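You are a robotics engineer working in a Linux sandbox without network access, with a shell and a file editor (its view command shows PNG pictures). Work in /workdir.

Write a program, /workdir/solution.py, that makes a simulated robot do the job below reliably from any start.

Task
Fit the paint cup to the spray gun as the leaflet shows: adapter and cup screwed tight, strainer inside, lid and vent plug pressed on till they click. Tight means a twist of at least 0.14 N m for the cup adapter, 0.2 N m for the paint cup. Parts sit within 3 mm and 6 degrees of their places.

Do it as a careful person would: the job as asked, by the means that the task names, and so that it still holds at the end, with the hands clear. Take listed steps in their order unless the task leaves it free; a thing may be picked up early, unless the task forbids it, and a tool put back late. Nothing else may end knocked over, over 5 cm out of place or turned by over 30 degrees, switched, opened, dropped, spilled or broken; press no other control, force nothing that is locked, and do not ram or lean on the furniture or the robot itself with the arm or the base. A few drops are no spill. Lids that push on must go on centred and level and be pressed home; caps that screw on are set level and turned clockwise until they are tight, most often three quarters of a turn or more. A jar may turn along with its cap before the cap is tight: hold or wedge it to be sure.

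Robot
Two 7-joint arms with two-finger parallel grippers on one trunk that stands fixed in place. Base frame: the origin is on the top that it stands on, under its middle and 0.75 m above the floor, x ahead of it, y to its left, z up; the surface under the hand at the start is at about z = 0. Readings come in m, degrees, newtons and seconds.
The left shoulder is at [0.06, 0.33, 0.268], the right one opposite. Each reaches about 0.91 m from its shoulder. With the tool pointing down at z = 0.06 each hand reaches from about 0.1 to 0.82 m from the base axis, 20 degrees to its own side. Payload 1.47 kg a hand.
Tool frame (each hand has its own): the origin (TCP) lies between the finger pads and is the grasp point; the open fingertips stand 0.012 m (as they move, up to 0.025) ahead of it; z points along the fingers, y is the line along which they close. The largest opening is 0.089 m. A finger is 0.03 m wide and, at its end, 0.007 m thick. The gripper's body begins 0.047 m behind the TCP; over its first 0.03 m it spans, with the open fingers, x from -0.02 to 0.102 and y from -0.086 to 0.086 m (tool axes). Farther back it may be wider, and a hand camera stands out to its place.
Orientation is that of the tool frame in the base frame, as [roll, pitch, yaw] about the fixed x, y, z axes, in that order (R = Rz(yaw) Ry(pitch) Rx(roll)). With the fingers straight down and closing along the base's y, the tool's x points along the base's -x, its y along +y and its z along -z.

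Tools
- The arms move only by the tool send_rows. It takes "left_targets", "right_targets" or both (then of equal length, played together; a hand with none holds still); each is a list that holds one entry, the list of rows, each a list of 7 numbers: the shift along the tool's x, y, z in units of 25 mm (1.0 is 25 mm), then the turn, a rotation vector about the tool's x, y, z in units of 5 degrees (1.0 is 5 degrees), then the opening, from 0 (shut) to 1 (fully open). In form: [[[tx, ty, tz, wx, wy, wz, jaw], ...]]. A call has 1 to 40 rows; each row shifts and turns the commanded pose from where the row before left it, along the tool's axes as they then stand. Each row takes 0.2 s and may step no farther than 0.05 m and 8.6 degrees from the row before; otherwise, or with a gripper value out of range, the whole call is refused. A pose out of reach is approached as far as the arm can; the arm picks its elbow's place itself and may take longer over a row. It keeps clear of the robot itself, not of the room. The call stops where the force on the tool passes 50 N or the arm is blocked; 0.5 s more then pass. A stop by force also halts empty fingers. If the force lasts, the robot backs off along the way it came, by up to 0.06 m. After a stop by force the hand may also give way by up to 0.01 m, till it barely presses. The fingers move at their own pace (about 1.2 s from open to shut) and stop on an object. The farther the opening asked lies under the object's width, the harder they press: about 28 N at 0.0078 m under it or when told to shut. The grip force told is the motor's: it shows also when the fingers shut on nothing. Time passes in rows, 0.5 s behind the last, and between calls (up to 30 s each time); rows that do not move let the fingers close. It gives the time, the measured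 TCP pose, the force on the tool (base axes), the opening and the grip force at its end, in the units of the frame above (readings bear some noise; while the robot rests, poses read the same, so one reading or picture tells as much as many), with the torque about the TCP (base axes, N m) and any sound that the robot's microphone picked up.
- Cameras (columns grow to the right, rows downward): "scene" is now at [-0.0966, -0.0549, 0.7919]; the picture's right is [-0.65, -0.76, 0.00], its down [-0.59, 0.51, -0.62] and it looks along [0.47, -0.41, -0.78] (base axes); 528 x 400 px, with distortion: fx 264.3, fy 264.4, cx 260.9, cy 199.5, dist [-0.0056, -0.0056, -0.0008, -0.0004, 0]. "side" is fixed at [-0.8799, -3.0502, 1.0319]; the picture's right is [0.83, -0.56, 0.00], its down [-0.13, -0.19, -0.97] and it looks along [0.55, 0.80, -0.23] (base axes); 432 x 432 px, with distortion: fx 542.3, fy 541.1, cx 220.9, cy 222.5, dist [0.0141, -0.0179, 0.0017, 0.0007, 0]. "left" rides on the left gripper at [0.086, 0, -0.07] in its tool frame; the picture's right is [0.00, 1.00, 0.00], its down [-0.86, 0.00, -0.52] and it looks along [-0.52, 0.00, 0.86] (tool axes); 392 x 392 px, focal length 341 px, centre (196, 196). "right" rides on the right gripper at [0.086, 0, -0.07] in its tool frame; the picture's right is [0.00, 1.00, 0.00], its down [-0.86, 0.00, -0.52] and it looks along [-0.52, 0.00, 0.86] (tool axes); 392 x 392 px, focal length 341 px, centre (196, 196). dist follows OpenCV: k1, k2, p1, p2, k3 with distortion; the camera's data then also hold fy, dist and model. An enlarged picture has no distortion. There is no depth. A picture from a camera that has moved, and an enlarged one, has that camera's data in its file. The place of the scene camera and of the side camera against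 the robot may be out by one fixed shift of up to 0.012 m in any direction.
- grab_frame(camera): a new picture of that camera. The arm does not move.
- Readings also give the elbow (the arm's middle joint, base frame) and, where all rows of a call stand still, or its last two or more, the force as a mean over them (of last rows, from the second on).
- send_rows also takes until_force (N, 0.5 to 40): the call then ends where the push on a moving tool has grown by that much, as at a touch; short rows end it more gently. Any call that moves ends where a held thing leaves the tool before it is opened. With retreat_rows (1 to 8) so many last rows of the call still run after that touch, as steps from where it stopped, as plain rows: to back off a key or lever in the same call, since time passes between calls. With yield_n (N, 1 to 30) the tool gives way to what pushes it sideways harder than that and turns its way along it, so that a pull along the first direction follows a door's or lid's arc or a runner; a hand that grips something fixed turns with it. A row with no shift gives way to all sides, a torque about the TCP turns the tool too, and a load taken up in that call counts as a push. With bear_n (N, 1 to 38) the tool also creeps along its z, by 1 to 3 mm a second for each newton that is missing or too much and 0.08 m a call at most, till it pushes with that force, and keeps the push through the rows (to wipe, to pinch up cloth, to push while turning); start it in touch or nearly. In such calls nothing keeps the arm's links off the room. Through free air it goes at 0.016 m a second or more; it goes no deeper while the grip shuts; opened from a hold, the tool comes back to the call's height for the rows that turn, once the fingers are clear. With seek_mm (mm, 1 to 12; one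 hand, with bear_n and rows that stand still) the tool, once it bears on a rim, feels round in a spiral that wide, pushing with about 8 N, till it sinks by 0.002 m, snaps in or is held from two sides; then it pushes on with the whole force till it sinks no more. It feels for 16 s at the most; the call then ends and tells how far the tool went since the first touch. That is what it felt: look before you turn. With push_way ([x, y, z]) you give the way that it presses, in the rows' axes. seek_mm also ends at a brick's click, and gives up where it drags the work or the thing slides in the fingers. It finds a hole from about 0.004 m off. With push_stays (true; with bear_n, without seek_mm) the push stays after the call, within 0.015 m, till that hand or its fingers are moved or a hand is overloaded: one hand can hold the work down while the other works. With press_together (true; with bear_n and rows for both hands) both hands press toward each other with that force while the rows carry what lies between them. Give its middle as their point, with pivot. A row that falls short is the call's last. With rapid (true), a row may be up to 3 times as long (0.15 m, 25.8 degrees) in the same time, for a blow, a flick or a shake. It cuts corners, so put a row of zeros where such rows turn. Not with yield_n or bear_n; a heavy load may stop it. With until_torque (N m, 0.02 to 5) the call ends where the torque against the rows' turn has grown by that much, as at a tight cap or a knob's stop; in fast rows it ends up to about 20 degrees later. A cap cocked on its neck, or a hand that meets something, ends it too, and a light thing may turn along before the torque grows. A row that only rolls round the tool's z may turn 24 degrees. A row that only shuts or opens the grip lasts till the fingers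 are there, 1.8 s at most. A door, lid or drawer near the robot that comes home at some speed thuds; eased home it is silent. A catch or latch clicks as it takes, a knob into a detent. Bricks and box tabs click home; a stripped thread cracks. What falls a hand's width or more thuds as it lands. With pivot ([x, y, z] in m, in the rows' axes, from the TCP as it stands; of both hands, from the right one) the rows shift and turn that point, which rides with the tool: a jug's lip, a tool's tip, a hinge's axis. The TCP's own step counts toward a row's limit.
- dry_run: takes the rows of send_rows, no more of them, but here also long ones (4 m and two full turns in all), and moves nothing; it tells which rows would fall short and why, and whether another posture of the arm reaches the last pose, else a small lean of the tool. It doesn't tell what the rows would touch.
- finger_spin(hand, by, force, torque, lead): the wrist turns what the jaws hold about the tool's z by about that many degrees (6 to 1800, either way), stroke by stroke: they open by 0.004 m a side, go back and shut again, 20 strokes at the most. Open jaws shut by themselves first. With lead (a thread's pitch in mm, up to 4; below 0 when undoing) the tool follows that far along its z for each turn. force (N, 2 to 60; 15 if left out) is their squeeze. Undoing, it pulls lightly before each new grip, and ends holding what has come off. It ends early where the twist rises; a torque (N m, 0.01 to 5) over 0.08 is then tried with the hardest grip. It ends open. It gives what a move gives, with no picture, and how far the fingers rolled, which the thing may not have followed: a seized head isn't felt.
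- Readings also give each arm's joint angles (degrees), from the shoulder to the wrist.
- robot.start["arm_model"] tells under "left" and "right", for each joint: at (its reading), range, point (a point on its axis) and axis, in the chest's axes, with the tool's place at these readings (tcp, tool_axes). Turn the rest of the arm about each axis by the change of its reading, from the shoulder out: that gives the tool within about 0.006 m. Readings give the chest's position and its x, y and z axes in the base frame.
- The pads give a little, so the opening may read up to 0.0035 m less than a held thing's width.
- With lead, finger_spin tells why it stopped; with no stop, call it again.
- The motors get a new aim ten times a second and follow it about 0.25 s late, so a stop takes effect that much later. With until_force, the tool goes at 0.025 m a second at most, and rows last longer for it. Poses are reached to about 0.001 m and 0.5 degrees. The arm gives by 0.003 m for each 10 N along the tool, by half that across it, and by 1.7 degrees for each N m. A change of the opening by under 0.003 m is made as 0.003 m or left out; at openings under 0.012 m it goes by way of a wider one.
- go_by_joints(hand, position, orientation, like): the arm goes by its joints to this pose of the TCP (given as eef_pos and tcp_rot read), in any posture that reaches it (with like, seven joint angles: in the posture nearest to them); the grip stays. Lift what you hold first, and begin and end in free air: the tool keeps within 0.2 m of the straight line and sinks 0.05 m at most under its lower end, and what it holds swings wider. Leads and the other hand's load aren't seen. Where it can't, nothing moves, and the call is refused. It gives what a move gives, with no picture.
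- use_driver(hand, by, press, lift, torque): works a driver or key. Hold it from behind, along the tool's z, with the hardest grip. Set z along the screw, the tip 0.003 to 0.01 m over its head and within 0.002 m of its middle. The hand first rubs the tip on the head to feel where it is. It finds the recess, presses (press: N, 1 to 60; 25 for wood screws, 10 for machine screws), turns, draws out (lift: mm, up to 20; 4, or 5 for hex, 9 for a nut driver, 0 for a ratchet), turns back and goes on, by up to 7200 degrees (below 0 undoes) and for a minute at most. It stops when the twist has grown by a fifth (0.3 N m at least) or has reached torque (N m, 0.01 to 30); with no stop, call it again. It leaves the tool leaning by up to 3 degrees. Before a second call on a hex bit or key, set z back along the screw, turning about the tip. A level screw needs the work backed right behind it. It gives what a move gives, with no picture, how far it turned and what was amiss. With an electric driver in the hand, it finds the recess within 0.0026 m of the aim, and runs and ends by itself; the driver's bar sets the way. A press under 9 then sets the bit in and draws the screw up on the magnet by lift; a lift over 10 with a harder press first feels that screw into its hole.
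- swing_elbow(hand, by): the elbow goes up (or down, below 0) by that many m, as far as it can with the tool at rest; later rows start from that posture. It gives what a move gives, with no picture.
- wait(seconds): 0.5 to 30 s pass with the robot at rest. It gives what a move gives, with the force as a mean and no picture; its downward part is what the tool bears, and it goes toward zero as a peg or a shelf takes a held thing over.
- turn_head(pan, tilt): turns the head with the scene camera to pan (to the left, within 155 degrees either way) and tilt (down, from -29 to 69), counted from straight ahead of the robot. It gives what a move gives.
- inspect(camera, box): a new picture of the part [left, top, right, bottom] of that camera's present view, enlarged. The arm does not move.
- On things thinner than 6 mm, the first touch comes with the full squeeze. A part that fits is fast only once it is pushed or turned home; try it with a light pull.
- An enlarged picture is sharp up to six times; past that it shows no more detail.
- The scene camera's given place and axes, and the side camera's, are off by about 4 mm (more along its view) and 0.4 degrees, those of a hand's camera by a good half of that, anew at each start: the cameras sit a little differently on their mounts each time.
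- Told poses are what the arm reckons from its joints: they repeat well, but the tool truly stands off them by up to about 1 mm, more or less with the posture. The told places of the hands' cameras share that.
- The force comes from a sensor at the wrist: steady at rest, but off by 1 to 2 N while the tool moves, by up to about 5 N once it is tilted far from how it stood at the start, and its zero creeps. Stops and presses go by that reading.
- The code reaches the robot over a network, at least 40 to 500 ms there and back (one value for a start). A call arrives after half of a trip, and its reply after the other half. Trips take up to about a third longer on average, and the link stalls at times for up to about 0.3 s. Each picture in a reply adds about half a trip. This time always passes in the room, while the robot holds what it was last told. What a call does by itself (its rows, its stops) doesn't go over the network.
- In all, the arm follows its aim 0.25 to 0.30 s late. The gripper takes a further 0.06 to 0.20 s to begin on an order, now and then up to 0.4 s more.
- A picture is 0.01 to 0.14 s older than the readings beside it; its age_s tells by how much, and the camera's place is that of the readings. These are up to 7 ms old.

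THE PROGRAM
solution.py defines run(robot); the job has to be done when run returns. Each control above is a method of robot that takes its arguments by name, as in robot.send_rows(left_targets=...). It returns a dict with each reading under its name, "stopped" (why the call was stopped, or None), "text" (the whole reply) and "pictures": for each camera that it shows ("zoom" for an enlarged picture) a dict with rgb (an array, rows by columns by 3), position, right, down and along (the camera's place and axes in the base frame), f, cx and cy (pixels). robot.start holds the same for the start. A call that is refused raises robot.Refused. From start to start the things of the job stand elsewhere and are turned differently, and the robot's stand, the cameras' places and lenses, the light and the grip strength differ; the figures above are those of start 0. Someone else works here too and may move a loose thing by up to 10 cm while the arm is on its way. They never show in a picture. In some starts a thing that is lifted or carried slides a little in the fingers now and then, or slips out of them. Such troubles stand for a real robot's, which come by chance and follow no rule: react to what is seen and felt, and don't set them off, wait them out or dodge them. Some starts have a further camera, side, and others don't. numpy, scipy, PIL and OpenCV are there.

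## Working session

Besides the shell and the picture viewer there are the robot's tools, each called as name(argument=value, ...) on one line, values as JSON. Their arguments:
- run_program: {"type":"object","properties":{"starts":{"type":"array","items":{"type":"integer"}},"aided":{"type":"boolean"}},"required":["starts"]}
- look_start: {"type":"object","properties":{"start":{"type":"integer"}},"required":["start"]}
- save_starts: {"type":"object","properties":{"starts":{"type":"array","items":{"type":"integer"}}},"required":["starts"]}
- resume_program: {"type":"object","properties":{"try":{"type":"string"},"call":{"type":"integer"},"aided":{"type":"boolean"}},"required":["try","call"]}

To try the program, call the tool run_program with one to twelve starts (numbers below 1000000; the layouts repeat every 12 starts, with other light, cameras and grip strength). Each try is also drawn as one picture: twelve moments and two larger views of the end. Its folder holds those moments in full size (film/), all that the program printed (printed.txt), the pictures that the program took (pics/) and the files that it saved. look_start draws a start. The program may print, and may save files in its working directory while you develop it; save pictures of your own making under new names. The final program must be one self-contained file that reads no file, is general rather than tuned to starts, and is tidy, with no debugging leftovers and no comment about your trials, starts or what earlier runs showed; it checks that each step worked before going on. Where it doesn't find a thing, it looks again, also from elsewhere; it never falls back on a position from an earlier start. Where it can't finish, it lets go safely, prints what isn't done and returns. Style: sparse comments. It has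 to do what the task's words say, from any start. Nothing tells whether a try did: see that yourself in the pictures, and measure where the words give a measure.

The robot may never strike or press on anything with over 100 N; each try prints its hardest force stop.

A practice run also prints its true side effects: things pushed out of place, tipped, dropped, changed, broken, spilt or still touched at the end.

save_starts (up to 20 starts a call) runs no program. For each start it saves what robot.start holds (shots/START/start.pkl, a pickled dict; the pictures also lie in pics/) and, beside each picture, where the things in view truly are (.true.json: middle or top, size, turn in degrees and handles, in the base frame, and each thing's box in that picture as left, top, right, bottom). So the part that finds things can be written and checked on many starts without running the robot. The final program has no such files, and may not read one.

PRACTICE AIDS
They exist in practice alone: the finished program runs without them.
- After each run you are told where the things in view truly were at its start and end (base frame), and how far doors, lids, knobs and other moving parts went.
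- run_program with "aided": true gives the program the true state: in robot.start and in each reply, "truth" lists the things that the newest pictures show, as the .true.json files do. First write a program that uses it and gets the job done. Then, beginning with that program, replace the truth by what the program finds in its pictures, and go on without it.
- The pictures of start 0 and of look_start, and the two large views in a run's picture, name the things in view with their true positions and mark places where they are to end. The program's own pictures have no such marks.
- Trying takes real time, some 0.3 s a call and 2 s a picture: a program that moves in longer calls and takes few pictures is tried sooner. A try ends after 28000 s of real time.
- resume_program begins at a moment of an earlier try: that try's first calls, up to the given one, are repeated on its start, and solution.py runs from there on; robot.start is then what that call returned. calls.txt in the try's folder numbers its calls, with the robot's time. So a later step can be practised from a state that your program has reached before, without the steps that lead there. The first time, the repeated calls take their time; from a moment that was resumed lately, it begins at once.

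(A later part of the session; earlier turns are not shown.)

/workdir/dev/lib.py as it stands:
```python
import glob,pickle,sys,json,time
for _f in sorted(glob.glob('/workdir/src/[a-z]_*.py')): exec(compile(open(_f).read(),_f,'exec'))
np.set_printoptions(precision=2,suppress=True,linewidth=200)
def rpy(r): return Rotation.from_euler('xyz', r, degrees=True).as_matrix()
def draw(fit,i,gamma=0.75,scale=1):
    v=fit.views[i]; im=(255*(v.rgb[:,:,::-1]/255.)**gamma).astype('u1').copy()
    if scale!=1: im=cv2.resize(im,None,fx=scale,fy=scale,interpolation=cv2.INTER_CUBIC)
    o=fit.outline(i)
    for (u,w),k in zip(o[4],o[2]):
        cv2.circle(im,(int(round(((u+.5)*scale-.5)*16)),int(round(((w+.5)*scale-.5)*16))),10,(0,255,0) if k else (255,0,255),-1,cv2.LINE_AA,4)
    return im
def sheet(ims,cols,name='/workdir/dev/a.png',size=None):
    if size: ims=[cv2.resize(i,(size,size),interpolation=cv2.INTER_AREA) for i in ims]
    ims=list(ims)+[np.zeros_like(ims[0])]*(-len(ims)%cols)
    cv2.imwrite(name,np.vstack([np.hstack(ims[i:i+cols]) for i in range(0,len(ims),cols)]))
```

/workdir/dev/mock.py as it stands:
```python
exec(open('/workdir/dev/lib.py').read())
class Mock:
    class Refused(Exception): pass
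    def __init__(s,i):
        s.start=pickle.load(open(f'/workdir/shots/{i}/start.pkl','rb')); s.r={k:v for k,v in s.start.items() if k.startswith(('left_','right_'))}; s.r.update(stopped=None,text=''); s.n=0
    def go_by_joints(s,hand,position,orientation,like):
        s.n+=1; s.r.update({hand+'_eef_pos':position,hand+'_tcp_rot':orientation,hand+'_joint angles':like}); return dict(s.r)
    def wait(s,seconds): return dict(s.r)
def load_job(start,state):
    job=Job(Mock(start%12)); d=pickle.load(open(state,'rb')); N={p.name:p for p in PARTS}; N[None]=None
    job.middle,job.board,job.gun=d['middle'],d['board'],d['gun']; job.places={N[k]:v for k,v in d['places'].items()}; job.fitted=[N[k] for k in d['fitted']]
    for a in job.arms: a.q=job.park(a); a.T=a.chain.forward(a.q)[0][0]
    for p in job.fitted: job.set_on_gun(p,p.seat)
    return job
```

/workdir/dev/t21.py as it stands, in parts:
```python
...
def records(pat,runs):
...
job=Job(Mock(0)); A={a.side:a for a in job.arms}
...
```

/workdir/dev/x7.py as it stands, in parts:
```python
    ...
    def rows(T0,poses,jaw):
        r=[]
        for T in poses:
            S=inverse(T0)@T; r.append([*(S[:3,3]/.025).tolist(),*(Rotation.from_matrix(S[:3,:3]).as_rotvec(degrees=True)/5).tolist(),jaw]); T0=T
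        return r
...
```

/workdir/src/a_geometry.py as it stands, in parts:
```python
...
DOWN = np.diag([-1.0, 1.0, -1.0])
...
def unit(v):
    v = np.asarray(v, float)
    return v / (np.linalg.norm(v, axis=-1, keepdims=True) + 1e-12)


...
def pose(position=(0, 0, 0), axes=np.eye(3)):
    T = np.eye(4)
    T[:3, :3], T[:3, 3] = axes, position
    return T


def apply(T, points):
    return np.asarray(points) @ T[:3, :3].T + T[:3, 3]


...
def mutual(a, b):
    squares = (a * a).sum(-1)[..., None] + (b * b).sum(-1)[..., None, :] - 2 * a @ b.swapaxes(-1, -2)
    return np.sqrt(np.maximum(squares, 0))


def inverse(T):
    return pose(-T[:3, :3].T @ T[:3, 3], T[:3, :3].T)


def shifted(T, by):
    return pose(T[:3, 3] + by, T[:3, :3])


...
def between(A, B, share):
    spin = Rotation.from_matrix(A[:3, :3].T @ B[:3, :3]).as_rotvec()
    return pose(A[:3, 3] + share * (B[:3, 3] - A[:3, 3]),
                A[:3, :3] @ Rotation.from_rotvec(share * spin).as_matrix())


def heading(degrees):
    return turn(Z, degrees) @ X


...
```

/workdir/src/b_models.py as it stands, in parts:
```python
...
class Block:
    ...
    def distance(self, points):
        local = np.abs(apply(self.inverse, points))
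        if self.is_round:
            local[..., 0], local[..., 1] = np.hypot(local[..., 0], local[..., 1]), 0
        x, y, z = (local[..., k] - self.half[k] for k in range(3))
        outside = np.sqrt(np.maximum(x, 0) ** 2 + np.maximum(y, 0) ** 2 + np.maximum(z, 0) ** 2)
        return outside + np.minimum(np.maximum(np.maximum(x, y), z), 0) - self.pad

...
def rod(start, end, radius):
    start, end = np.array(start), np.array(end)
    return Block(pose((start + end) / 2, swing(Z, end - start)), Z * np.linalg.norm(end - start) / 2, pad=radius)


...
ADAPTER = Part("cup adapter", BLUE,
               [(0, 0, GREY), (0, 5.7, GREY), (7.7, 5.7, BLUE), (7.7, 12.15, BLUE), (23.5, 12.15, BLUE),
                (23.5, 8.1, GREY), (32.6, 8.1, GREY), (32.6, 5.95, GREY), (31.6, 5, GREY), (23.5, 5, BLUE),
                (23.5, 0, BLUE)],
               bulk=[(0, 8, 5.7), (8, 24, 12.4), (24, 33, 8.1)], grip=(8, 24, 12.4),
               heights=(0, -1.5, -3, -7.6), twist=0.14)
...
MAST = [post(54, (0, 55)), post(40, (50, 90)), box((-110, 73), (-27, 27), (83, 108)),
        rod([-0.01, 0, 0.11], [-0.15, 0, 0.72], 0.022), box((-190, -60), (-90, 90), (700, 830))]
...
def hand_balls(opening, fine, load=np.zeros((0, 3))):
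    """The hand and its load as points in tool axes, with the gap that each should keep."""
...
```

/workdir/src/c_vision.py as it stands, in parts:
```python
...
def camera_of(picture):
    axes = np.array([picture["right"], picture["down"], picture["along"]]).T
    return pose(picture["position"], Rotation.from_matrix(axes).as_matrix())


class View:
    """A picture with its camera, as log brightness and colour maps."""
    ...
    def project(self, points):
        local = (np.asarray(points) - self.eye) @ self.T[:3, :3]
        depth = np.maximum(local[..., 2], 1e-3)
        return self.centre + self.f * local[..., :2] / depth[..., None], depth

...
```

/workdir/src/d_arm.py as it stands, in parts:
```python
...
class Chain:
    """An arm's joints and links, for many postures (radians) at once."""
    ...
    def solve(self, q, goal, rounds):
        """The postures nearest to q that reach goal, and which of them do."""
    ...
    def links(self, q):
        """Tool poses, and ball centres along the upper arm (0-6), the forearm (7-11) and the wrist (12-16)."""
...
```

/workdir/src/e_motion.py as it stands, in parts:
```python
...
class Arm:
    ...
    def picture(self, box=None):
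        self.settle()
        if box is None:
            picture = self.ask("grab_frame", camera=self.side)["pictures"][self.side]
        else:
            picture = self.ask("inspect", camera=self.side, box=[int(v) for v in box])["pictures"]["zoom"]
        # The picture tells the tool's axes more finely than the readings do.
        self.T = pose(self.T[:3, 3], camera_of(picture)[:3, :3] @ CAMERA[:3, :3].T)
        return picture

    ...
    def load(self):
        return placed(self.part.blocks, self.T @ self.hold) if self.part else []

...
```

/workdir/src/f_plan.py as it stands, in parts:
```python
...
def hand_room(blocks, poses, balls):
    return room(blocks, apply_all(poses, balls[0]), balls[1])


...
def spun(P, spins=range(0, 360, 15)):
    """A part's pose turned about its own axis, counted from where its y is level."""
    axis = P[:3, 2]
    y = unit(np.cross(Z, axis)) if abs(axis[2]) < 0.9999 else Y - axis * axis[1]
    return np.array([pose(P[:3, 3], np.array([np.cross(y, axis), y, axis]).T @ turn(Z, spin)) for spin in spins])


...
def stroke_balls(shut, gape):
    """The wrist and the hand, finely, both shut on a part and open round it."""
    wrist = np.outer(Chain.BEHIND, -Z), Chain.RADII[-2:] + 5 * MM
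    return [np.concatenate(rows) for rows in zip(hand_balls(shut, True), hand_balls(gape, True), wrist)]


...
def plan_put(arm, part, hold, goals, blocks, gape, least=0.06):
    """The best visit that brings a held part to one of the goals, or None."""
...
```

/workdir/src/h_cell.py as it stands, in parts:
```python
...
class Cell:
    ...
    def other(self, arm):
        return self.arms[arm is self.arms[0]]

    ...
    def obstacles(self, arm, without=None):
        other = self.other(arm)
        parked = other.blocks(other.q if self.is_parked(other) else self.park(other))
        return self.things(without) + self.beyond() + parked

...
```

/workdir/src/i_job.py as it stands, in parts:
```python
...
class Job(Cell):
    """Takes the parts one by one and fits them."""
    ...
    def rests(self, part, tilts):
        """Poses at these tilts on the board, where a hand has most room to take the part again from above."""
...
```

```bash
cd /workdir && cat > dev/t22.py <<'E'
exec(open('/workdir/dev/mock.py').read())
import re
o=pickle.load(open('runs/021_start0/out.pkl','rb')); rows=[]
for r in o:
    m=re.search(r'\(row (\d+): (.*?); short by ([\d.]+) m',r['text'])
    if not m: continue
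    k=int(m.group(1))-1
    if k<1: continue
    T=between(r['path'][k-1],r['path'][k],0.5); T=shifted(r['path'][k],float(m.group(3))*unit(r['path'][0][:3,3]-r['path'][-1][:3,3]))
    pts=hand_balls(r['gape'],True)[0]; W=apply(T,pts); rad=np.linalg.norm((W-r['c'])[:,:2],axis=1)
    rad=np.where(W[:,2]<.2,rad,9); i=rad.argmin()
    rows.append((r['side'],r['yaw'],r['tilt'],r['z'],round(r['gape']*1000),m.group(2)[-9:],round(rad[i]*1000),round(W[i,2]*1000),(pts[i]*1000).round().astype(int).tolist()))
for r in rows:
    if r[5]=="ot's body": print(*r[:5],*r[6:],end=' | ' )
print(collections.Counter(r[5] for r in rows))
E
python dev/t22.py | sed 's/left/L/g; s/right/R/g; s/, /,/g; s/ 0\.0/ ./g' | fold -w 220
```

```text
L 0 0 .3 20 68 130 [113,0,-100] | L 0 35 .3 20 59 147 [113,0,-64] | L 0 0 .9 20 62 190 [113,0,-100] | L 0 35 .9 20 72 195 [92,0,-64] | L 0 0 0.16 20 166 174 [16,-10,-14] | L 0 35 0.16 20 93 149 [16,-10,25] | L 0 0 .3 60 
68 130 [113,0,-100] | L 0 35 .3 60 59 147 [113,0,-64] | L 0 0 .9 60 62 190 [113,0,-100] | L 0 35 .9 60 69 195 [92,0,-64] | L 0 0 0.16 60 168 178 [16,-30,-18] | L 0 35 0.16 60 99 152 [16,-30,21] | L 45 0 .3 20 113 130 [11
3,17,-100] | L 45 35 .3 20 76 23 [16,17,25] | L 45 35 .9 20 83 83 [16,17,25] | L 45 0 0.16 20 87 198 [8,58,-38] | L 45 35 0.16 20 71 153 [16,17,25] | L 45 0 .3 60 113 130 [113,17,-100] | L 45 35 .3 60 84 34 [16,37,21] | 
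L 45 35 .9 60 79 94 [16,37,21] | L 45 0 0.16 60 84 199 [8,66,-39] | L 45 35 0.16 60 73 164 [16,37,21] | L 90 0 .3 20 118 71 [8,64,-41] | L 90 35 .3 20 81 29 [0,23,17] | L 90 35 .9 20 85 89 [0,23,17] | L 90 0 0.16 20 73 1
98 [8,58,-38] | L 90 35 0.16 20 73 159 [0,23,17] | L 90 0 .3 60 104 84 [8,78,-54] | L 90 35 .3 60 85 44 [0,43,13] | L 90 0 .9 60 71 144 [8,78,-54] | L 90 35 .9 60 78 104 [0,43,13] | L 90 0 0.16 60 77 199 [8,66,-39] | L 9
0 35 0.16 60 71 174 [0,43,13] | L 135 0 .3 20 129 151 [-59,19,-121] | L 135 35 .3 20 73 23 [-16,17,25] | L 135 35 .9 20 81 83 [-16,17,25] | L 135 0 0.16 20 85 198 [-8,58,-38] | L 135 35 0.16 20 70 153 [-16,17,25] | L 135
 0 .3 60 129 151 [-59,19,-121] | L 135 35 .3 60 80 34 [-16,37,21] | L 135 35 .9 60 79 94 [-16,37,21] | L 135 0 0.16 60 83 199 [-8,66,-39] | L 135 35 0.16 60 68 164 [-16,37,21] | L 180 0 .3 20 123 151 [-59,0,-121] | L 180
 35 .3 20 72 19 [-16,10,25] | L 180 35 .9 20 83 79 [-16,10,25] | L 180 0 0.16 20 115 174 [-16,10,-14] | L 180 35 0.16 20 72 149 [-16,10,25] | L 180 0 .3 60 123 151 [-59,0,-121] | L 180 35 .3 60 75 22 [-16,30,21] | L 180 
35 .9 60 83 82 [-16,30,21] | L 180 0 0.16 60 118 178 [-16,30,-18] | L 180 35 0.16 60 73 152 [-16,30,21] | L 225 0 .3 20 131 151 [-59,-19,-121] | L 225 35 .3 20 73 23 [-16,-17,25] | L 225 35 .9 20 81 83 [-16,-17,25] | L 2
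25 0 0.16 20 83 198 [-8,-58,-38] | L 225 35 0.16 20 70 153 [-16,-17,25] | L 225 0 .3 60 131 151 [-59,-19,-121] | L 225 35 .3 60 82 34 [-16,-37,21] | L 225 35 .9 60 80 94 [-16,-37,21] | L 225 0 0.16 60 81 199 [-8,-66,-39]
 | L 225 35 0.16 60 72 164 [-16,-37,21] | L 270 0 .3 20 118 71 [-8,-64,-41] | L 270 35 .3 20 82 29 [0,-23,17] | L 270 35 .9 20 85 89 [0,-23,17] | L 270 0 0.16 20 73 198 [-8,-58,-38] | L 270 35 0.16 20 73 159 [0,-23,17] |
 L 270 0 .3 60 104 84 [-8,-78,-54] | L 270 35 .3 60 85 44 [0,-43,13] | L 270 0 .9 60 71 144 [-8,-78,-54] | L 270 35 .9 60 78 104 [0,-43,13] | L 270 0 0.16 60 77 199 [-8,-66,-39] | L 270 35 0.16 60 71 174 [0,-43,13] | L 3
15 0 .3 20 125 130 [113,-17,-100] | L 315 35 .3 20 74 23 [16,-17,25] | L 315 35 .9 20 82 83 [16,-17,25] | L 315 0 0.16 20 88 198 [8,-58,-38] | L 315 35 0.16 20 71 153 [16,-17,25] | L 315 0 .3 60 125 130 [113,-17,-100] | 
L 315 35 .3 60 81 34 [16,-37,21] | L 315 35 .9 60 78 94 [16,-37,21] | L 315 0 0.16 60 86 199 [8,-66,-39] | L 315 35 0.16 60 68 164 [16,-37,21] | R 0 0 .3 20 67 130 [113,0,-100] | R 0 35 .3 20 57 147 [113,0,-64] | R 0 0 .
9 20 59 190 [113,0,-100] | R 0 0 .3 60 67 130 [113,0,-100] | R 0 35 .3 60 57 147 [113,0,-64] | R 0 0 .9 60 59 190 [113,0,-100] | R 45 0 .3 20 77 130 [92,17,-100] | R 45 35 .3 20 73 23 [16,17,25] | R 45 35 .9 20 81 83 [16
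,17,25] | R 45 35 0.16 20 69 153 [16,17,25] | R 45 0 .3 60 77 130 [92,17,-100] | R 45 35 .3 60 82 34 [16,37,21] | R 45 35 .9 60 79 94 [16,37,21] | R 45 35 0.16 60 70 164 [16,37,21] | R 90 0 .3 20 81 71 [8,64,-41] | R 90 
35 .3 20 80 29 [0,23,17] | R 90 35 .9 20 82 89 [0,23,17] | R 90 35 0.16 20 70 159 [0,23,17] | R 90 0 .3 60 82 84 [8,78,-54] | R 90 35 .3 60 83 44 [0,43,13] | R 90 0 .9 60 69 144 [8,78,-54] | R 90 35 .9 60 76 104 [0,43,13
] | R 90 35 0.16 60 70 174 [0,43,13] | R 135 35 .3 20 74 23 [-16,17,25] | R 135 35 .9 20 81 83 [-16,17,25] | R 135 35 0.16 20 69 153 [-16,17,25] | R 135 35 .3 60 80 34 [-16,37,21] | R 135 35 .9 60 75 94 [-16,37,21] | R 1
35 35 0.16 60 66 164 [-16,37,21] | R 180 0 .3 20 67 151 [-59,0,-121] | R 180 35 .3 20 73 19 [-16,10,25] | R 180 35 .9 20 83 79 [-16,10,25] | R 180 35 0.16 20 72 149 [-16,10,25] | R 180 0 .3 60 67 151 [-59,0,-121] | R 180
 35 .3 60 77 22 [-16,30,21] | R 180 35 .9 60 84 82 [-16,30,21] | R 180 35 0.16 60 73 152 [-16,30,21] | R 225 0 .3 20 79 151 [-59,-19,-121] | R 225 35 .3 20 74 23 [-16,-17,25] | R 225 35 .9 20 81 83 [-16,-17,25] | R 225 3
5 0.16 20 69 153 [-16,-17,25] | R 225 0 .3 60 79 151 [-59,-19,-121] | R 225 35 .3 60 83 34 [-16,-37,21] | R 225 35 .9 60 79 94 [-16,-37,21] | R 225 35 0.16 60 72 164 [-16,-37,21] | R 270 0 .3 20 82 71 [-8,-64,-41] | R 27
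0 35 .3 20 82 29 [0,-23,17] | R 270 35 .9 20 84 89 [0,-23,17] | R 270 35 0.16 20 71 159 [0,-23,17] | R 270 0 .3 60 83 84 [-8,-78,-54] | R 270 35 .3 60 84 44 [0,-43,13] | R 270 0 .9 60 70 144 [-8,-78,-54] | R 270 35 .9 60
 76 104 [0,-43,13] | R 270 35 0.16 60 71 174 [0,-43,13] | R 315 0 .3 20 75 130 [92,-17,-100] | R 315 35 .3 20 73 23 [16,-17,25] | R 315 35 .9 20 80 83 [16,-17,25] | R 315 35 0.16 20 68 153 [16,-17,25] | R 315 0 .3 60 75 
130 [92,-17,-100] | R 315 35 .3 60 79 34 [16,-37,21] | R 315 35 .9 60 75 94 [16,-37,21] | R 315 35 0.16 60 65 164 [16,-37,21] | Counter({"ot's body": 146,'other arm': 34,'shoulder)': 12})
```

```bash
cd /workdir && cat > dev/t23.py <<'E'
__name__='x'; exec(open('/workdir/dev/t21.py').read())
def terms(a,q,qo,op):
    o=job.other(a); T,L=a.chain.links(q); To,Lo=o.chain.links(qo); pts=apply(T[0],HB(round(op,2))); L=L[0]; Lo=Lo[0]; R=Chain.RADII; out={}
    def m(tag,D): i=np.unravel_index(D.argmin(),D.shape); out[tag]=(round(D.min()*1000),int(i[0]),int(i[1]))
    m('hand-own',mutual(pts,L[:12])-R[:12]); m('hand-other',mutual(pts,Lo)-R); m('link-own',mutual(L[11:],L[:5])-R[11:,None]-R[:5]); m('link-other',mutual(L,Lo)-R[:,None]-R)
    for tag,c in (('own',a),('other',o)):
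        s=c.chain.shoulder*[1,1,0]; b=rod(s,s+.2*Z,.047)
        m('link-%sstand'%tag,(b.distance(L[8:])-R[8:])[:,None])
    return out
HB=functools.lru_cache(None)(lambda op:hand_balls(op,True)[0])
res=collections.defaultdict(list)
for r in records(r"left_eef_pos",'020'):
    for k,v in terms(A[r['side']],r['q'][r['side']],r['q']['left' if r['side']=='right' else 'right'],r['op'][r['side']]).items(): res[k].append(v)
for k,v in res.items(): print(k,len(v),sorted(v)[:9])
o=pickle.load(open('runs/021_start0/out.pkl','rb'))
for r in o:
    m=re.search(r'\(row (\d+): (.*?); short by ([\d.]+) m',r['text']); k=int(m.group(1))-1
    if k<1 or r['gape']>.04: continue
    T=shifted(r['path'][k],float(m.group(3))*unit(r['path'][0][:3,3]-r['path'][-1][:3,3])); W=apply(T,HB(.02)); rad=np.where(W[:,2]<.2,np.linalg.norm((W-r['c'])[:,:2],axis=1),9).min()
    if rad<.09 and 'other' not in m.group(2): continue
    a=A[r['side']]; q=r['q']
    for P in r['path'][:k]+[T]: q,ok=a.chain.solve(q,P,20)
    t=terms(a,q,r['qo'],.02); print(r['side'][0],r['yaw'],r['z'],r['tilt'],m.group(2)[-14:],ok[0]*1,np.degrees(q[0,[1,3,5]]).round(),sorted((v,k) for k,v in t.items())[:2])
E
python dev/t23.py | cut -c1-170
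```

```text
hand-own 3585 [(18, 965, 0), (20, 1349, 0), (21, 1349, 0), (24, 1359, 0), (27, 1359, 0), (27, 1359, 0), (27, 1359, 0), (28, 598, 0), (28, 929, 0)]
hand-other 3585 [(16, 1617, 7), (18, 1617, 7), (18, 1617, 7), (19, 1617, 7), (22, 1633, 0), (23, 1204, 0), (24, 1189, 0), (24, 1240, 0), (24, 1634, 0)]
link-own 3585 [(29, 1, 0), (29, 4, 0), (29, 4, 0), (30, 5, 0), (31, 4, 0), (32, 1, 0), (32, 1, 0), (32, 1, 0), (32, 5, 0)]
link-other 3585 [(17, 15, 0), (17, 15, 0), (18, 0, 15), (18, 15, 0), (21, 15, 0), (22, 0, 16), (22, 15, 0), (22, 16, 0), (23, 0, 16)]
link-ownstand 3585 [(55, 8, 0), (60, 8, 0), (60, 8, 0), (61, 8, 0), (62, 8, 0), (64, 8, 0), (66, 8, 0), (69, 8, 0), (70, 5, 0)]
link-otherstand 3585 [(39, 8, 0), (43, 8, 0), (43, 8, 0), (47, 8, 0), (49, 7, 0), (50, 7, 0), (50, 7, 0), (50, 7, 0), (53, 8, 0)]
l 0 0.16 0 e robot's body 1 [-75. 171.  83.] [((3, 1633, 0), 'hand-own'), ((58, 1, 0), 'link-own')]
l 0 0.16 35 e robot's body 1 [-50. 159.  96.] [((-5, 1637, 0), 'hand-own'), ((120, 0, 0), 'link-own')]
l 45 0.03 0 e robot's body 0 [-50. 177.  48.] [((-3, 1, 0), 'link-own'), ((61, 5, 0), 'link-ownstand')]
l 90 0.03 0 e robot's body 0 [-49. 177.  47.] [((-1, 1, 0), 'link-own'), ((63, 5, 0), 'link-ownstand')]
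l 135 0.03 0 e robot's body 0 [-49. 177.  47.] [((1, 1, 0), 'link-own'), ((65, 5, 0), 'link-ownstand')]
l 135 0.09 0  the shoulder) 0 [-100.  177.   98.] [((3, 1, 0), 'link-own'), ((55, 1400, 0), 'hand-own')]
l 180 0.03 0 e robot's body 0 [-47. 177.  44.] [((4, 1, 0), 'link-own'), ((67, 5, 0), 'link-ownstand')]
l 180 0.16 0 e robot's body 0 [-89. 177.  91.] [((11, 1381, 0), 'hand-own'), ((52, 0, 0), 'link-own')]
l 225 0.03 0 e robot's body 0 [-46. 177.  44.] [((4, 1, 0), 'link-own'), ((66, 5, 0), 'link-ownstand')]
l 225 0.09 0  the shoulder) 0 [-99. 177.  96.] [((5, 1, 0), 'link-own'), ((51, 1380, 0), 'hand-own')]
l 270 0.03 0 e robot's body 0 [-45. 177.  42.] [((11, 1, 0), 'link-own'), ((71, 5, 0), 'link-ownstand')]
l 315 0.03 0 e robot's body 0 [-34. 177.  32.] [((29, 1, 0), 'link-own'), ((76, 5, 0), 'link-ownstand')]
l 315 0.09 0  the shoulder) 0 [-79. 177.  76.] [((24, 1, 0), 'link-own'), ((59, 1613, 0), 'hand-own')]
r 0 0.09 35  the other arm 1 [37. 94. 54.] [((11, 1619, 0), 'hand-other'), ((98, 13, 0), 'link-other')]
r 0 0.16 0  the other arm 1 [30. 88. 62.] [((-1, 1618, 0), 'hand-other'), ((55, 15, 7), 'link-other')]
r 0 0.16 35  the other arm 1 [31. 92. 61.] [((-6, 1622, 0), 'hand-other'), ((104, 13, 7), 'link-other')]
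r 45 0.09 0  the other arm 1 [37. 89. 55.] [((18, 16, 0), 'link-other'), ((19, 1252, 0), 'hand-other')]
r 45 0.16 0  the other arm 1 [32. 85. 64.] [((1, 1592, 0), 'hand-other'), ((23, 15, 4), 'link-other')]
r 90 0.09 0  the other arm 1 [53. 86. 67.] [((21, 16, 0), 'link-other'), ((21, 1220, 0), 'hand-other')]
r 90 0.16 0  the other arm 1 [49. 82. 75.] [((5, 1004, 0), 'hand-other'), ((22, 15, 4), 'link-other')]
r 135 0.03 0  the other arm 1 [43. 90. 49.] [((12, 15, 0), 'link-other'), ((40, 8, 0), 'link-otherstand')]
r 135 0.09 0  the other arm 1 [38. 88. 55.] [((16, 16, 0), 'link-other'), ((16, 1225, 0), 'hand-other')]
r 135 0.16 0  the other arm 1 [33. 84. 64.] [((11, 1045, 0), 'hand-other'), ((22, 15, 4), 'link-other')]
r 180 0.09 0  the other arm 1 [38. 88. 55.] [((15, 16, 0), 'link-other'), ((15, 1265, 0), 'hand-other')]
r 180 0.16 0  the other arm 1 [33. 85. 64.] [((4, 1396, 0), 'hand-other'), ((26, 15, 4), 'link-other')]
r 225 0.09 0  the other arm 1 [37. 89. 55.] [((16, 16, 0), 'link-other'), ((16, 1270, 0), 'hand-other')]
r 225 0.16 0  the other arm 1 [32. 85. 64.] [((13, 1381, 0), 'hand-other'), ((28, 15, 4), 'link-other')]
r 270 0.09 0  the other arm 1 [37. 89. 55.] [((22, 16, 0), 'link-other'), ((22, 1238, 0), 'hand-other')]
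r 270 0.16 0  the other arm 1 [32. 85. 64.] [((11, 1022, 0), 'hand-other'), ((26, 15, 4), 'link-other')]
r 315 0.09 0  the other arm 1 [37. 89. 55.] [((16, 16, 0), 'link-other'), ((16, 1243, 0), 'hand-other')]
r 315 0.16 0  the other arm 1 [32. 84. 64.] [((11, 1063, 0), 'hand-other'), ((22, 15, 4), 'link-other')]
```

```bash
cd /workdir && grep -v "^ " runs/020_start11/log.txt | tail -22 | head -14 | cut -c1-220; echo; grep -v "^ " runs/020_start10/log.txt | grep -E "grasp|rescue|TROUBLE|stopped|REFUSED|touch|done" | sed -n '/done fasten paint cup/,$p' | grep -v "pick TROUBLE\|fetch TROUBLE" | sed 's/np.float64//g; s/np.int64//g'| cut -c1-190
```

```text
[63 94s]    colour [1.] spot [ 211.58 -414.56   14.  ] centre [ 211.19 -410.38   15.29] tilt 0.3 0.8s
[70 105s] fit 5 id_plug share 0.77 [0.74 0.79] [ 171.78 -341.43   15.19] z[ 0.47 -0.88 -0.01] moved [-0.33 -1.26 -0.32] [ 0.66 -0.11 28.03]
[70 105s]    colour [0.96] spot [ 179.08 -354.56   13.5 ] centre [ 176.25 -349.82   15.05] tilt 90.8 0.7s
[70 105s] saved s70.pkl
[70 105s] grasp None 0.3s
[70 110s] grasp None 2.4s
[70 158s] rescue (np.float64(0.89), 'left', (np.float64(0.24281097853797862), np.float64(30.597251499746523)), np.float64(0.039), '[ 156.39 -179.79   37.69] z[-0.01  0.   -1.  ]') 28.1s
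[92 204s] calibrated left [-2.16 -0.64 -1.05]
[99 212s] fit 6 pick share 0.73 [0.73] [ 171.17 -188.58   19.96] z[-0.46  0.89  0.01] moved [ 0.48  1.66 -0.12] [0.37 0.19 0.85]
[99 212s]     centre [ 163.6  -174.15   20.08] tilt 89.6 truth [ 163. -175.   21.] 90
[105 224s] == done pick cup adapter
[105 224s] lay TROUBLE there is no place to lay the cup adapter down
[105 224s] fetch TROUBLE there is no place to lay the cup adapter down
[105 224s] lay TROUBLE there is no place to lay the cup adapter down

[411 742s] == done fasten paint cup
[411 746s] grasp 5.29 right ((-45), (30)) hold [15.27  0.   22.27] gape 75 pick 0.86 [  83.68 -230.21   33.42] z[ 0.3  -0.48 -0.82] [105. -30.  -1. 170. -11.  74.  -1.] 2.7s
[428 759s] reach TROUBLE the right hand stopped 15 mm short (None)
[457 789s] grasp 4.98 right ((-45), (10)) hold [15.27  0.   18.27] gape 68 pick 0.74 [  85.65 -231.93   30.14] z[ 0.06 -0.54 -0.84] [ 94. -29.  -7. 169.  -8.  73.   1.] 1.8s
[475 807s] == done pick cup lid
[497 834s] touch {} load [ 0.09  0.29 95.26] F [ 0.3 -1.1 -0.1] M [ 0.04  0.05 -0.02]
[498 836s] touch {} load [ 0.09  0.09 95.06] F [ 0.1 -0.9 -0.5] M [ 0.02  0.03 -0.02]
[506 845s] touch {} load [ 0.15  0.19 94.97] F [ 0.  -0.8 -0.5] M [ 0.02  0.04 -0.01]
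[507 847s] touch {} load [ 0.25 -0.11 94.77] F [ 0.2 -0.9 -0.4] M [0.03 0.03 0.  ]
[510 849s] == done insert
[519 858s] touch {} tip [ -0.35  -0.   110.24] F [ 0.1 -0.1  0. ] M [0.02 0.01 0.01]
[519 858s] press TROUBLE the top of the cup lid is not where it should be
[521 859s] fasten TROUBLE the top of the cup lid is not where it should be
[548 887s] touch {} tip [  0.32   0.4  107.64] F [ 0.2 -0.2  0.5] M [0.02 0.05 0.01]
[549 891s] touch {'bear_n': 14} tip [ -0.88   0.51 106.84] F [ 0.1 -5.9 14. ] M [-0.11  0.07  0.01]
[550 895s] touch {'bear_n': 22} tip [ -0.69   0.49 105.94] F [-1.4 -4.7 20.8] M [-0.05  0.06  0.01]
[556 900s] == done fasten cup lid
[556 901s] grasp None 0.1s
[556 901s] grasp None 0.2s
[556 915s] rescue ((4.22), 'left', ((-1.3370962546166392), (115.49908291754929)), (0.023), '[102.29 -40.95  37.44] z[ 0.08  0.06 -0.99]') 14.0s
[564 937s] route TROUBLE no free way for the arm
[579 960s] == done pick vent plug
[584 968s] touch {} load [ 101.69  -89.07 -161.08] F [-0.4  0.3  1.4] M [-0.02 -0.06  0.  ]
[587 971s] == done lay
[587 974s] route TROUBLE no free way for the arm
[587 977s] route TROUBLE no free way for the arm
[609 1000s] grasp 4.57 left ((90), (180)) hold [-24.2    0.    20.48] gape 29 pick 1.17 [  70.75 -133.83   35.71] z[-0.  0. -1.] [  84.   10.    5.  128.   -1.   42. -120.] 0.7s
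[632 1025s] send_rows stopped: stopped in row 3 (left hand): the arm was blocked (forearm on something outside); the commanded pose is now th
[632 1025s] reach TROUBLE the left hand stopped 12 mm short (stopped in row 3 (left hand): the arm was blocked (forearm on something outside); the commanded pose is now the measured one)
[662 1052s] grasp 5.32 left ((90), (180)) hold [-24.2    0.    20.48] gape 29 pick 1.12 [  71.12 -133.84   35.69] z[-0.  0. -1.] [  81.   10.    8.  128.   -2.   42. -119.] 1.0s
[669 1068s] route TROUBLE no free way for the arm
[669 1079s] route TROUBLE no free way for the arm
[685 1109s] send_rows stopped: stopped in row 3 (left hand): the arm was blocked (forearm on something outside); the commanded pose is now th
[685 1109s] reach TROUBLE the left hand stopped 12 mm short (stopped in row 3 (left hand): the arm was blocked (forearm on something outside); the commanded pose is now the measured one)
[721 1140s] grasp 6.05 left ((-90), (0)) hold [24.2   0.   20.48] gape 29 pick 1.09 [  71.4  -134.07   35.7 ] z[-0.  0. -1.] [ 81.  10.   8. 128.  -2.  42.  61.] 1.3s
[745 1165s] send_rows stopped: stopped in row 4 (left hand): the arm was blocked (forearm on something outside); the commanded pose is now th
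[745 1165s] reach TROUBLE the left hand stopped 14 mm short (stopped in row 4 (left hand): the arm was blocked (forearm on something outside); the commanded pose is now the measured one)
[780 1200s] grasp 5.45 right ((90), (190)) hold [-24.2    0.    22.48] gape 22 pick 1.25 [  73.75 -130.83   37.38] z[-0.09 -0.15 -0.98] [134. -59. -59. 167. -44.  71. -32.] 1.3s
[801 1222s] == done pick vent plug
[820 1242s] touch {} load [  0.22   0.46 101.02] F [-0.8  0.7  1.7] M [0.01 0.   0.  ]
[823 1245s] == done insert
[832 1254s] touch {} tip [ -0.71   0.04 119.14] F [-0.3  0.1  1. ] M [-0.02 -0.07  0.01]
[833 1257s] touch {'bear_n': 14} tip [ -1.14   0.55 118.64] F [-1.5 -1.3 13. ] M [-0.06 -0.01  0.01]
[834 1260s] touch {'bear_n': 22} tip [ -0.67  -0.02 117.54] F [-0.4 -3.1 21.7] M [-0.13 -0.04  0.01]
[840 1265s] == done fasten vent plug
```

```bash
cd /workdir && ls runs/020_start11 && grep -A8 -E '^--- 10[2-5] ' runs/020_start11/full.txt | grep -E "^---|left_opening" | cut -c1-160; cat > dev/t24.py <<'E'
exec(open('/workdir/dev/mock.py').read())
job=load_job(11,'runs/020_start11/s70.pkl'); part=ADAPTER
print(job.board[:3,3],job.gun[:3,3],{p.name:(inverse(job.board)@P)[:3,3]*1000 for p,P in job.places.items()})
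goals=job.rests(part,[90]); print(len(goals),np.unique((inverse(job.board)@goals)[:,:3,3].round(2),axis=0))
P=spun(job.places[part],[0])[0]; T=pose([.15639,-.17979,.03769],Rotation.from_euler('ZXY',[30.6,0,.24],degrees=True).as_matrix()@DOWN); hold=inverse(T)@P; print(hold)
del job.places[part]; arm=job.arms[1]
for gape in (.039,.043):
    print(hand_room(job.obstacles(arm),goals@inverse(hold),stroke_balls(part.width,gape))*1000); print(plan_put(arm,part,hold,goals,job.obstacles(arm),gape))
E
python dev/t24.py | cut -c1-250
```

```text
calls.txt
data
film
film.png
fits
full.txt
log.txt
pics
printed.txt
s70.pkl
solution.py
--- 102 send_rows {'left_targets': (4, array([-7.48, -0.29, 11.98,  0.15, -0.19,  0.15]), 0.44), 'until_force': 4}
left_opening: 0.0392
--- 103 send_rows {'left_targets': (1, array([0., 0., 0., 0., 0., 0.]), 0.0)}
left_opening: 0.0337
--- 104 send_rows {'left_targets': (4, array([  9.86,   1.61, -16.5 ,   0.  ,   0.  ,   0.  ]), 0.0)}
left_opening: 0.0337
--- 105 send_rows {'left_targets': (2, array([ 19.71,  10.73, -33.11,   0.  ,   0.  ,   0.  ]), 0.0)}
left_opening: 0.0337
[ 0.22 -0.28  0.01] [ 0.3  -0.22  0.18] {'cup adapter': array([-90.66, -46.6 ,  12.15]), 'paint strainer': array([-146.54,  -14.43,   -1.  ]), 'paint cup': array([242.57,  83.54,  20.01]), 'cup lid': array([131.89, -23.35,   0.  ]), 'vent plug': arra
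16 [[-0.01 -0.04  0.01]
 [-0.   -0.05  0.01]
 [ 0.01 -0.06  0.01]
 [ 0.02 -0.05  0.01]
 [ 0.02 -0.03  0.01]
 [ 0.03 -0.04  0.01]]
[[-0.    1.   -0.07 -0.01]
 [-0.    0.07  1.   -0.02]
 [ 1.    0.   -0.    0.02]
 [ 0.    0.    0.    1.  ]]
[ -34.46 -294.3   -15.21 -294.3    -2.11 -294.3     2.75 -294.3   -30.37 -294.3    -7.64 -294.3    -0.6  -294.3    -8.05 -294.3 ]
Visit(cost=np.float64(2.87749261523441), arm=<__main__.Arm object at 0x7ff398244b90>, T=array([[-0.9 ,  0.44, -0.  ,  0.18],
       [ 0.44,  0.9 ,  0.  , -0.29],
       [ 0.  ,  0.  , -1.  ,  0.04],
       [ 0.  ,  0.  ,  0.  ,  1.  ]]), way=array([0., 0., 1.]), length=np.float64(0.24), q=array([ 1.26,  0.58,  0.2 ,  1.1 , -0.1 ,  1.47, -2.17]))
[ -34.46 -294.3   -15.21 -294.3    -2.11 -294.3     2.75 -294.3   -30.37 -294.3    -7.64 -294.3    -0.6  -294.3    -8.05 -294.3 ]
Visit(cost=np.float64(2.8681111636514003), arm=<__main__.Arm object at 0x7ff398244b90>, T=array([[-0.9 ,  0.44, -0.  ,  0.18],
       [ 0.44,  0.9 ,  0.  , -0.29],
       [ 0.  ,  0.  , -1.  ,  0.04],
       [ 0.  ,  0.  ,  0.  ,  1.  ]]), way=array([0., 0., 1.]), length=np.float64(0.24), q=array([ 1.32,  0.58,  0.09,  1.1 , -0.05,  1.46, -2.19]))
```

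```bash
cd /workdir && ls runs/020_start10/film | head -20; ls runs/020_start10/pics | head -5; grep -A21 -E '^--- 632 ' runs/020_start10/full.txt | grep -E "left_(eef|elbow|ft)|time"; python - <<'E'
import json
print(open('/workdir/runs/020_start10/calls.txt').read().split('\n')[630:634])
E
```

```text
00_0s.png
01_33s.png
02_83s.png
03_137s.png
04_192s.png
05_266s.png
06_432s.png
07_592s.png
08_820s.png
09_1016s.png
10_1186s.png
11_1319s.png
000_left.json
000_left.png
000_right.json
000_right.png
000_scene.json
time: 1023.7
left_eef_pos: [0.0669, -0.1413, 0.0446]
left_ft_force: [0.0, -0.2, 0.8]
left_elbow: [0.072, 0.1941, 0.5331]
['631 1022.6 s send_rows', '632 1023.7 s send_rows', '633 1024.7 s send_rows', '634 1025.8 s send_rows']
```

```bash
cd /workdir && cat > dev/t25.py <<'E'
exec(open('/workdir/dev/mock.py').read())
job=Job(Mock(10)); a=job.arms[1]
for q in ([82,17,7,130,-4,32,-117],[80,18,8,128,-2,34,60]):
    T,L=a.chain.links(np.radians(q)); print(T[0][:3,3]); print((L[0][6:]*1000).round().tolist()); print([(b.distance(L[0][6:])-Chain.RADII[6:]).round(3)*1000 for b in MAST[2:4]])
ims=[cv2.imread(f) for f in ['runs/020_start10/film/09_1016s.png','runs/020_start10/film/10_1186s.png']]
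fs=sorted(glob.glob('shots/*/pics/*side.png')); print(len(fs)); 
im=cv2.imread('start0/pics/000_side.png'); ims.append(im)
sheet(ims,3,size=520)
E
python dev/t25.py; grep -n "def sheet" -A10 dev/lib.py
```

```text
[ 0.07 -0.14  0.04]
[[58.0, 195.0, 533.0], [157.0, 197.0, 530.0], [173.0, 126.0, 491.0], [153.0, 54.0, 453.0], [73.0, 41.0, 439.0], [72.0, 3.0, 381.0], [16.0, -28.0, 330.0], [25.0, -56.0, 288.0], [85.0, -58.0, 289.0], [67.0, -133.0, 293.0], [67.0, -134.0, 228.0]]
[array([405., 413., 366., 313., 284., 227., 186., 141., 138., 172., 122.]), array([178., 252., 228., 178.,  90.,  72.,  21.,  28.,  76., 112., 107.])]
[ 0.07 -0.14  0.04]
[[62.0, 190.0, 531.0], [162.0, 194.0, 527.0], [178.0, 123.0, 489.0], [160.0, 50.0, 453.0], [80.0, 35.0, 440.0], [79.0, -4.0, 382.0], [23.0, -38.0, 334.0], [33.0, -66.0, 292.0], [93.0, -66.0, 291.0], [79.0, -142.0, 294.0], [77.0, -142.0, 229.0]]
[array([402., 410., 365., 314., 284., 228., 190., 146., 142., 177., 128.]), array([178., 253., 231., 183.,  95.,  79.,  33.,  42.,  87., 127., 120.])]
12
12:def sheet(ims,cols,name='/workdir/dev/a.png',size=None):
13-    if size: ims=[cv2.resize(i,(size,size),interpolation=cv2.INTER_AREA) for i in ims]
14-    ims=list(ims)+[np.zeros_like(ims[0])]*(-len(ims)%cols)
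15-    cv2.imwrite(name,np.vstack([np.hstack(ims[i:i+cols]) for i in range(0,len(ims),cols)]))
```

View /workdir/dev/a.png

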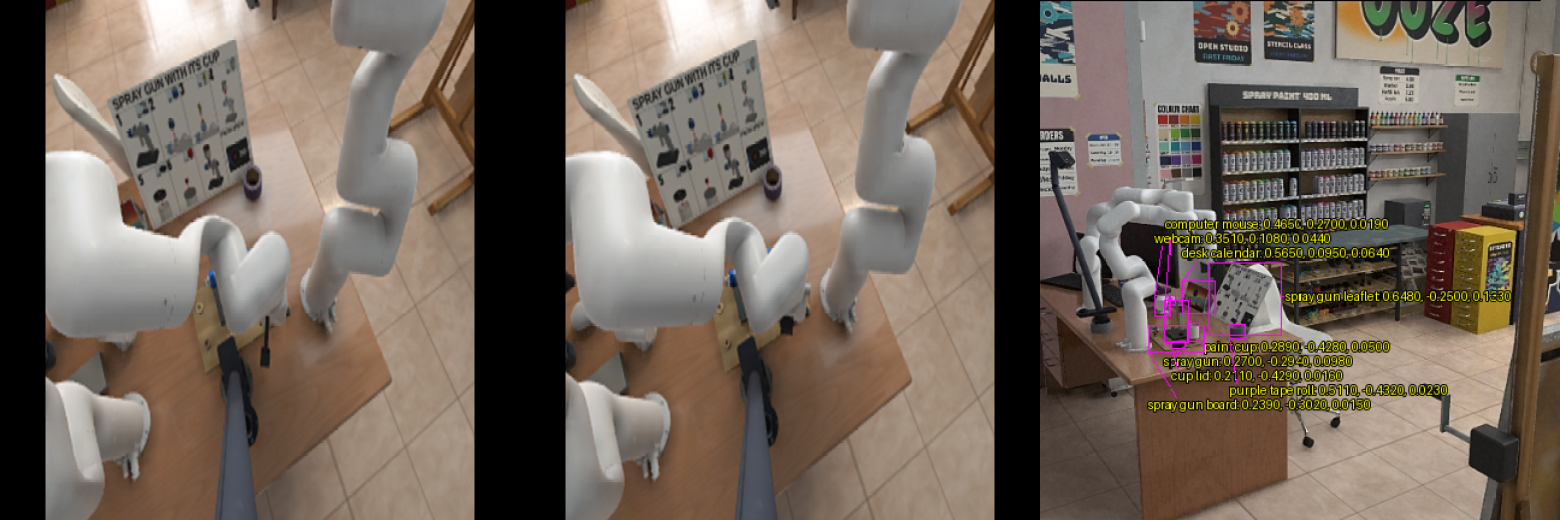

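```bash
cd /workdir && cat > dev/t25.py <<'E'
exec(open('/workdir/dev/mock.py').read())
import re
job=Job(Mock(10)); a=job.arms[1]; pic=job.robot.start['pictures']['scene']; v=View(pic,camera_of(pic))
im=cv2.imread('runs/020_start10/film/09_1016s.png'); print(im.shape,pic['rgb'].shape)
best=None
for blk in open('runs/020_start10/full.txt').read().split('--- ')[1:]:
    m=re.search(r'time: ([\d.]+)',blk); j=re.search(r'left_joint angles: (.*)',blk)
    if m and j and abs(float(m.group(1))-1016)<9: print(blk.split()[0],m.group(1),j.group(1),re.search(r'left_eef_pos: (.*)',blk).group(1),re.search(r'left_ft_force: (.*)',blk).group(1))
    if m and j and (best is None or abs(float(m.group(1))-1016)<best[0]): best=(abs(float(m.group(1))-1016),np.radians(eval(j.group(1))))
T,L=a.chain.links(best[1]); s=4
off=(np.array(im.shape[1::-1])-v.size)/2
im=cv2.resize(im,None,fx=s,fy=s,interpolation=cv2.INTER_CUBIC)
uv,d=v.project(L[0])
for k,(u,dd,r) in enumerate(zip(uv,d,Chain.RADII)):
    c=tuple(((u+off+.5)*s).astype(int)); cv2.circle(im,c,int(r*v.f/dd*s),(0,200,0),1); cv2.putText(im,str(k),c,0,.6,(0,0,255),2)
for p in [(.183,-.045,z) for z in (.28,.25,.2)]:
    for u in v.project([p+.03*heading(x) for x in range(0,360,20)])[0]: cv2.circle(im,tuple(((u+off+.5)*s).astype(int)),2,(255,0,0),-1)
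c=((uv[13]+off)*s).astype(int); cv2.imwrite('dev/a.png',im[c[1]-520:c[1]+250,c[0]-550:c[0]+350])
E
python dev/t25.py
```

```text
(400, 640, 3) (400, 528, 3)
619 1008.8 [97.5, -17.3, -13.4, 89.9, 3.0, 50.3, -72.0] [0.1281, -0.1841, 0.665] [0.5, -0.1, -0.2]
620 1011.0 [89.9, -13.6, -3.4, 103.5, -14.6, 51.5, -102.8] [0.1312, -0.2045, 0.5015] [0.3, -0.4, 0.1]
621 1012.5 [82.3, -9.9, 6.5, 117.1, -31.4, 52.9, -133.9] [0.1486, -0.1821, 0.3543] [0.4, 0.2, 0.4]
622 1013.6 [81.6, 0.0, 7.2, 122.9, -16.6, 47.0, -126.5] [0.1071, -0.1723, 0.2148] [0.1, 0.0, 0.2]
623 1014.6 [79.7, 10.1, 9.1, 128.5, -2.3, 41.6, -119.2] [0.0703, -0.1336, 0.0957] [-0.4, 0.4, 0.8]
624 1015.8 [79.6, 12.0, 9.1, 128.9, -3.0, 39.3, -118.8] [0.0709, -0.1339, 0.0809] [-0.1, -0.1, 0.8]
625 1017.0 [79.6, 12.0, 9.1, 128.9, -3.0, 39.3, -118.8] [0.0709, -0.1342, 0.0813] [-0.1, -0.2, 0.7]
627 1018.4 [79.8, 14.0, 9.0, 129.3, -3.6, 37.0, -117.2] [0.0698, -0.1338, 0.0653] [-0.6, -0.3, 0.8]
628 1019.5 [82.8, 15.7, 6.1, 129.8, -3.7, 34.4, -116.9] [0.0693, -0.1345, 0.0515] [0.2, -0.3, 0.8]
629 1020.4 [82.3, 15.7, 6.4, 129.9, -3.0, 34.4, -117.9] [0.0701, -0.1342, 0.0517] [-0.3, 0.4, 0.8]
630 1021.2 [82.3, 15.7, 6.4, 130.0, -3.0, 34.2, -117.8] [0.0699, -0.1338, 0.0506] [-0.2, 0.1, 0.7]
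631 1022.6 [82.6, 17.3, 6.5, 129.4, -4.0, 32.6, -117.1] [0.0672, -0.1401, 0.0438] [-0.1, -0.1, 1.2]
632 1023.7 [82.5, 17.2, 6.6, 129.5, -4.2, 32.1, -117.2] [0.0669, -0.1413, 0.0446] [0.0, -0.2, 0.8]
633 1024.7 [82.1, 15.7, 7.0, 129.4, -3.9, 33.7, -117.4] [0.0675, -0.1409, 0.0551] [-0.2, 0.2, 0.4]
```

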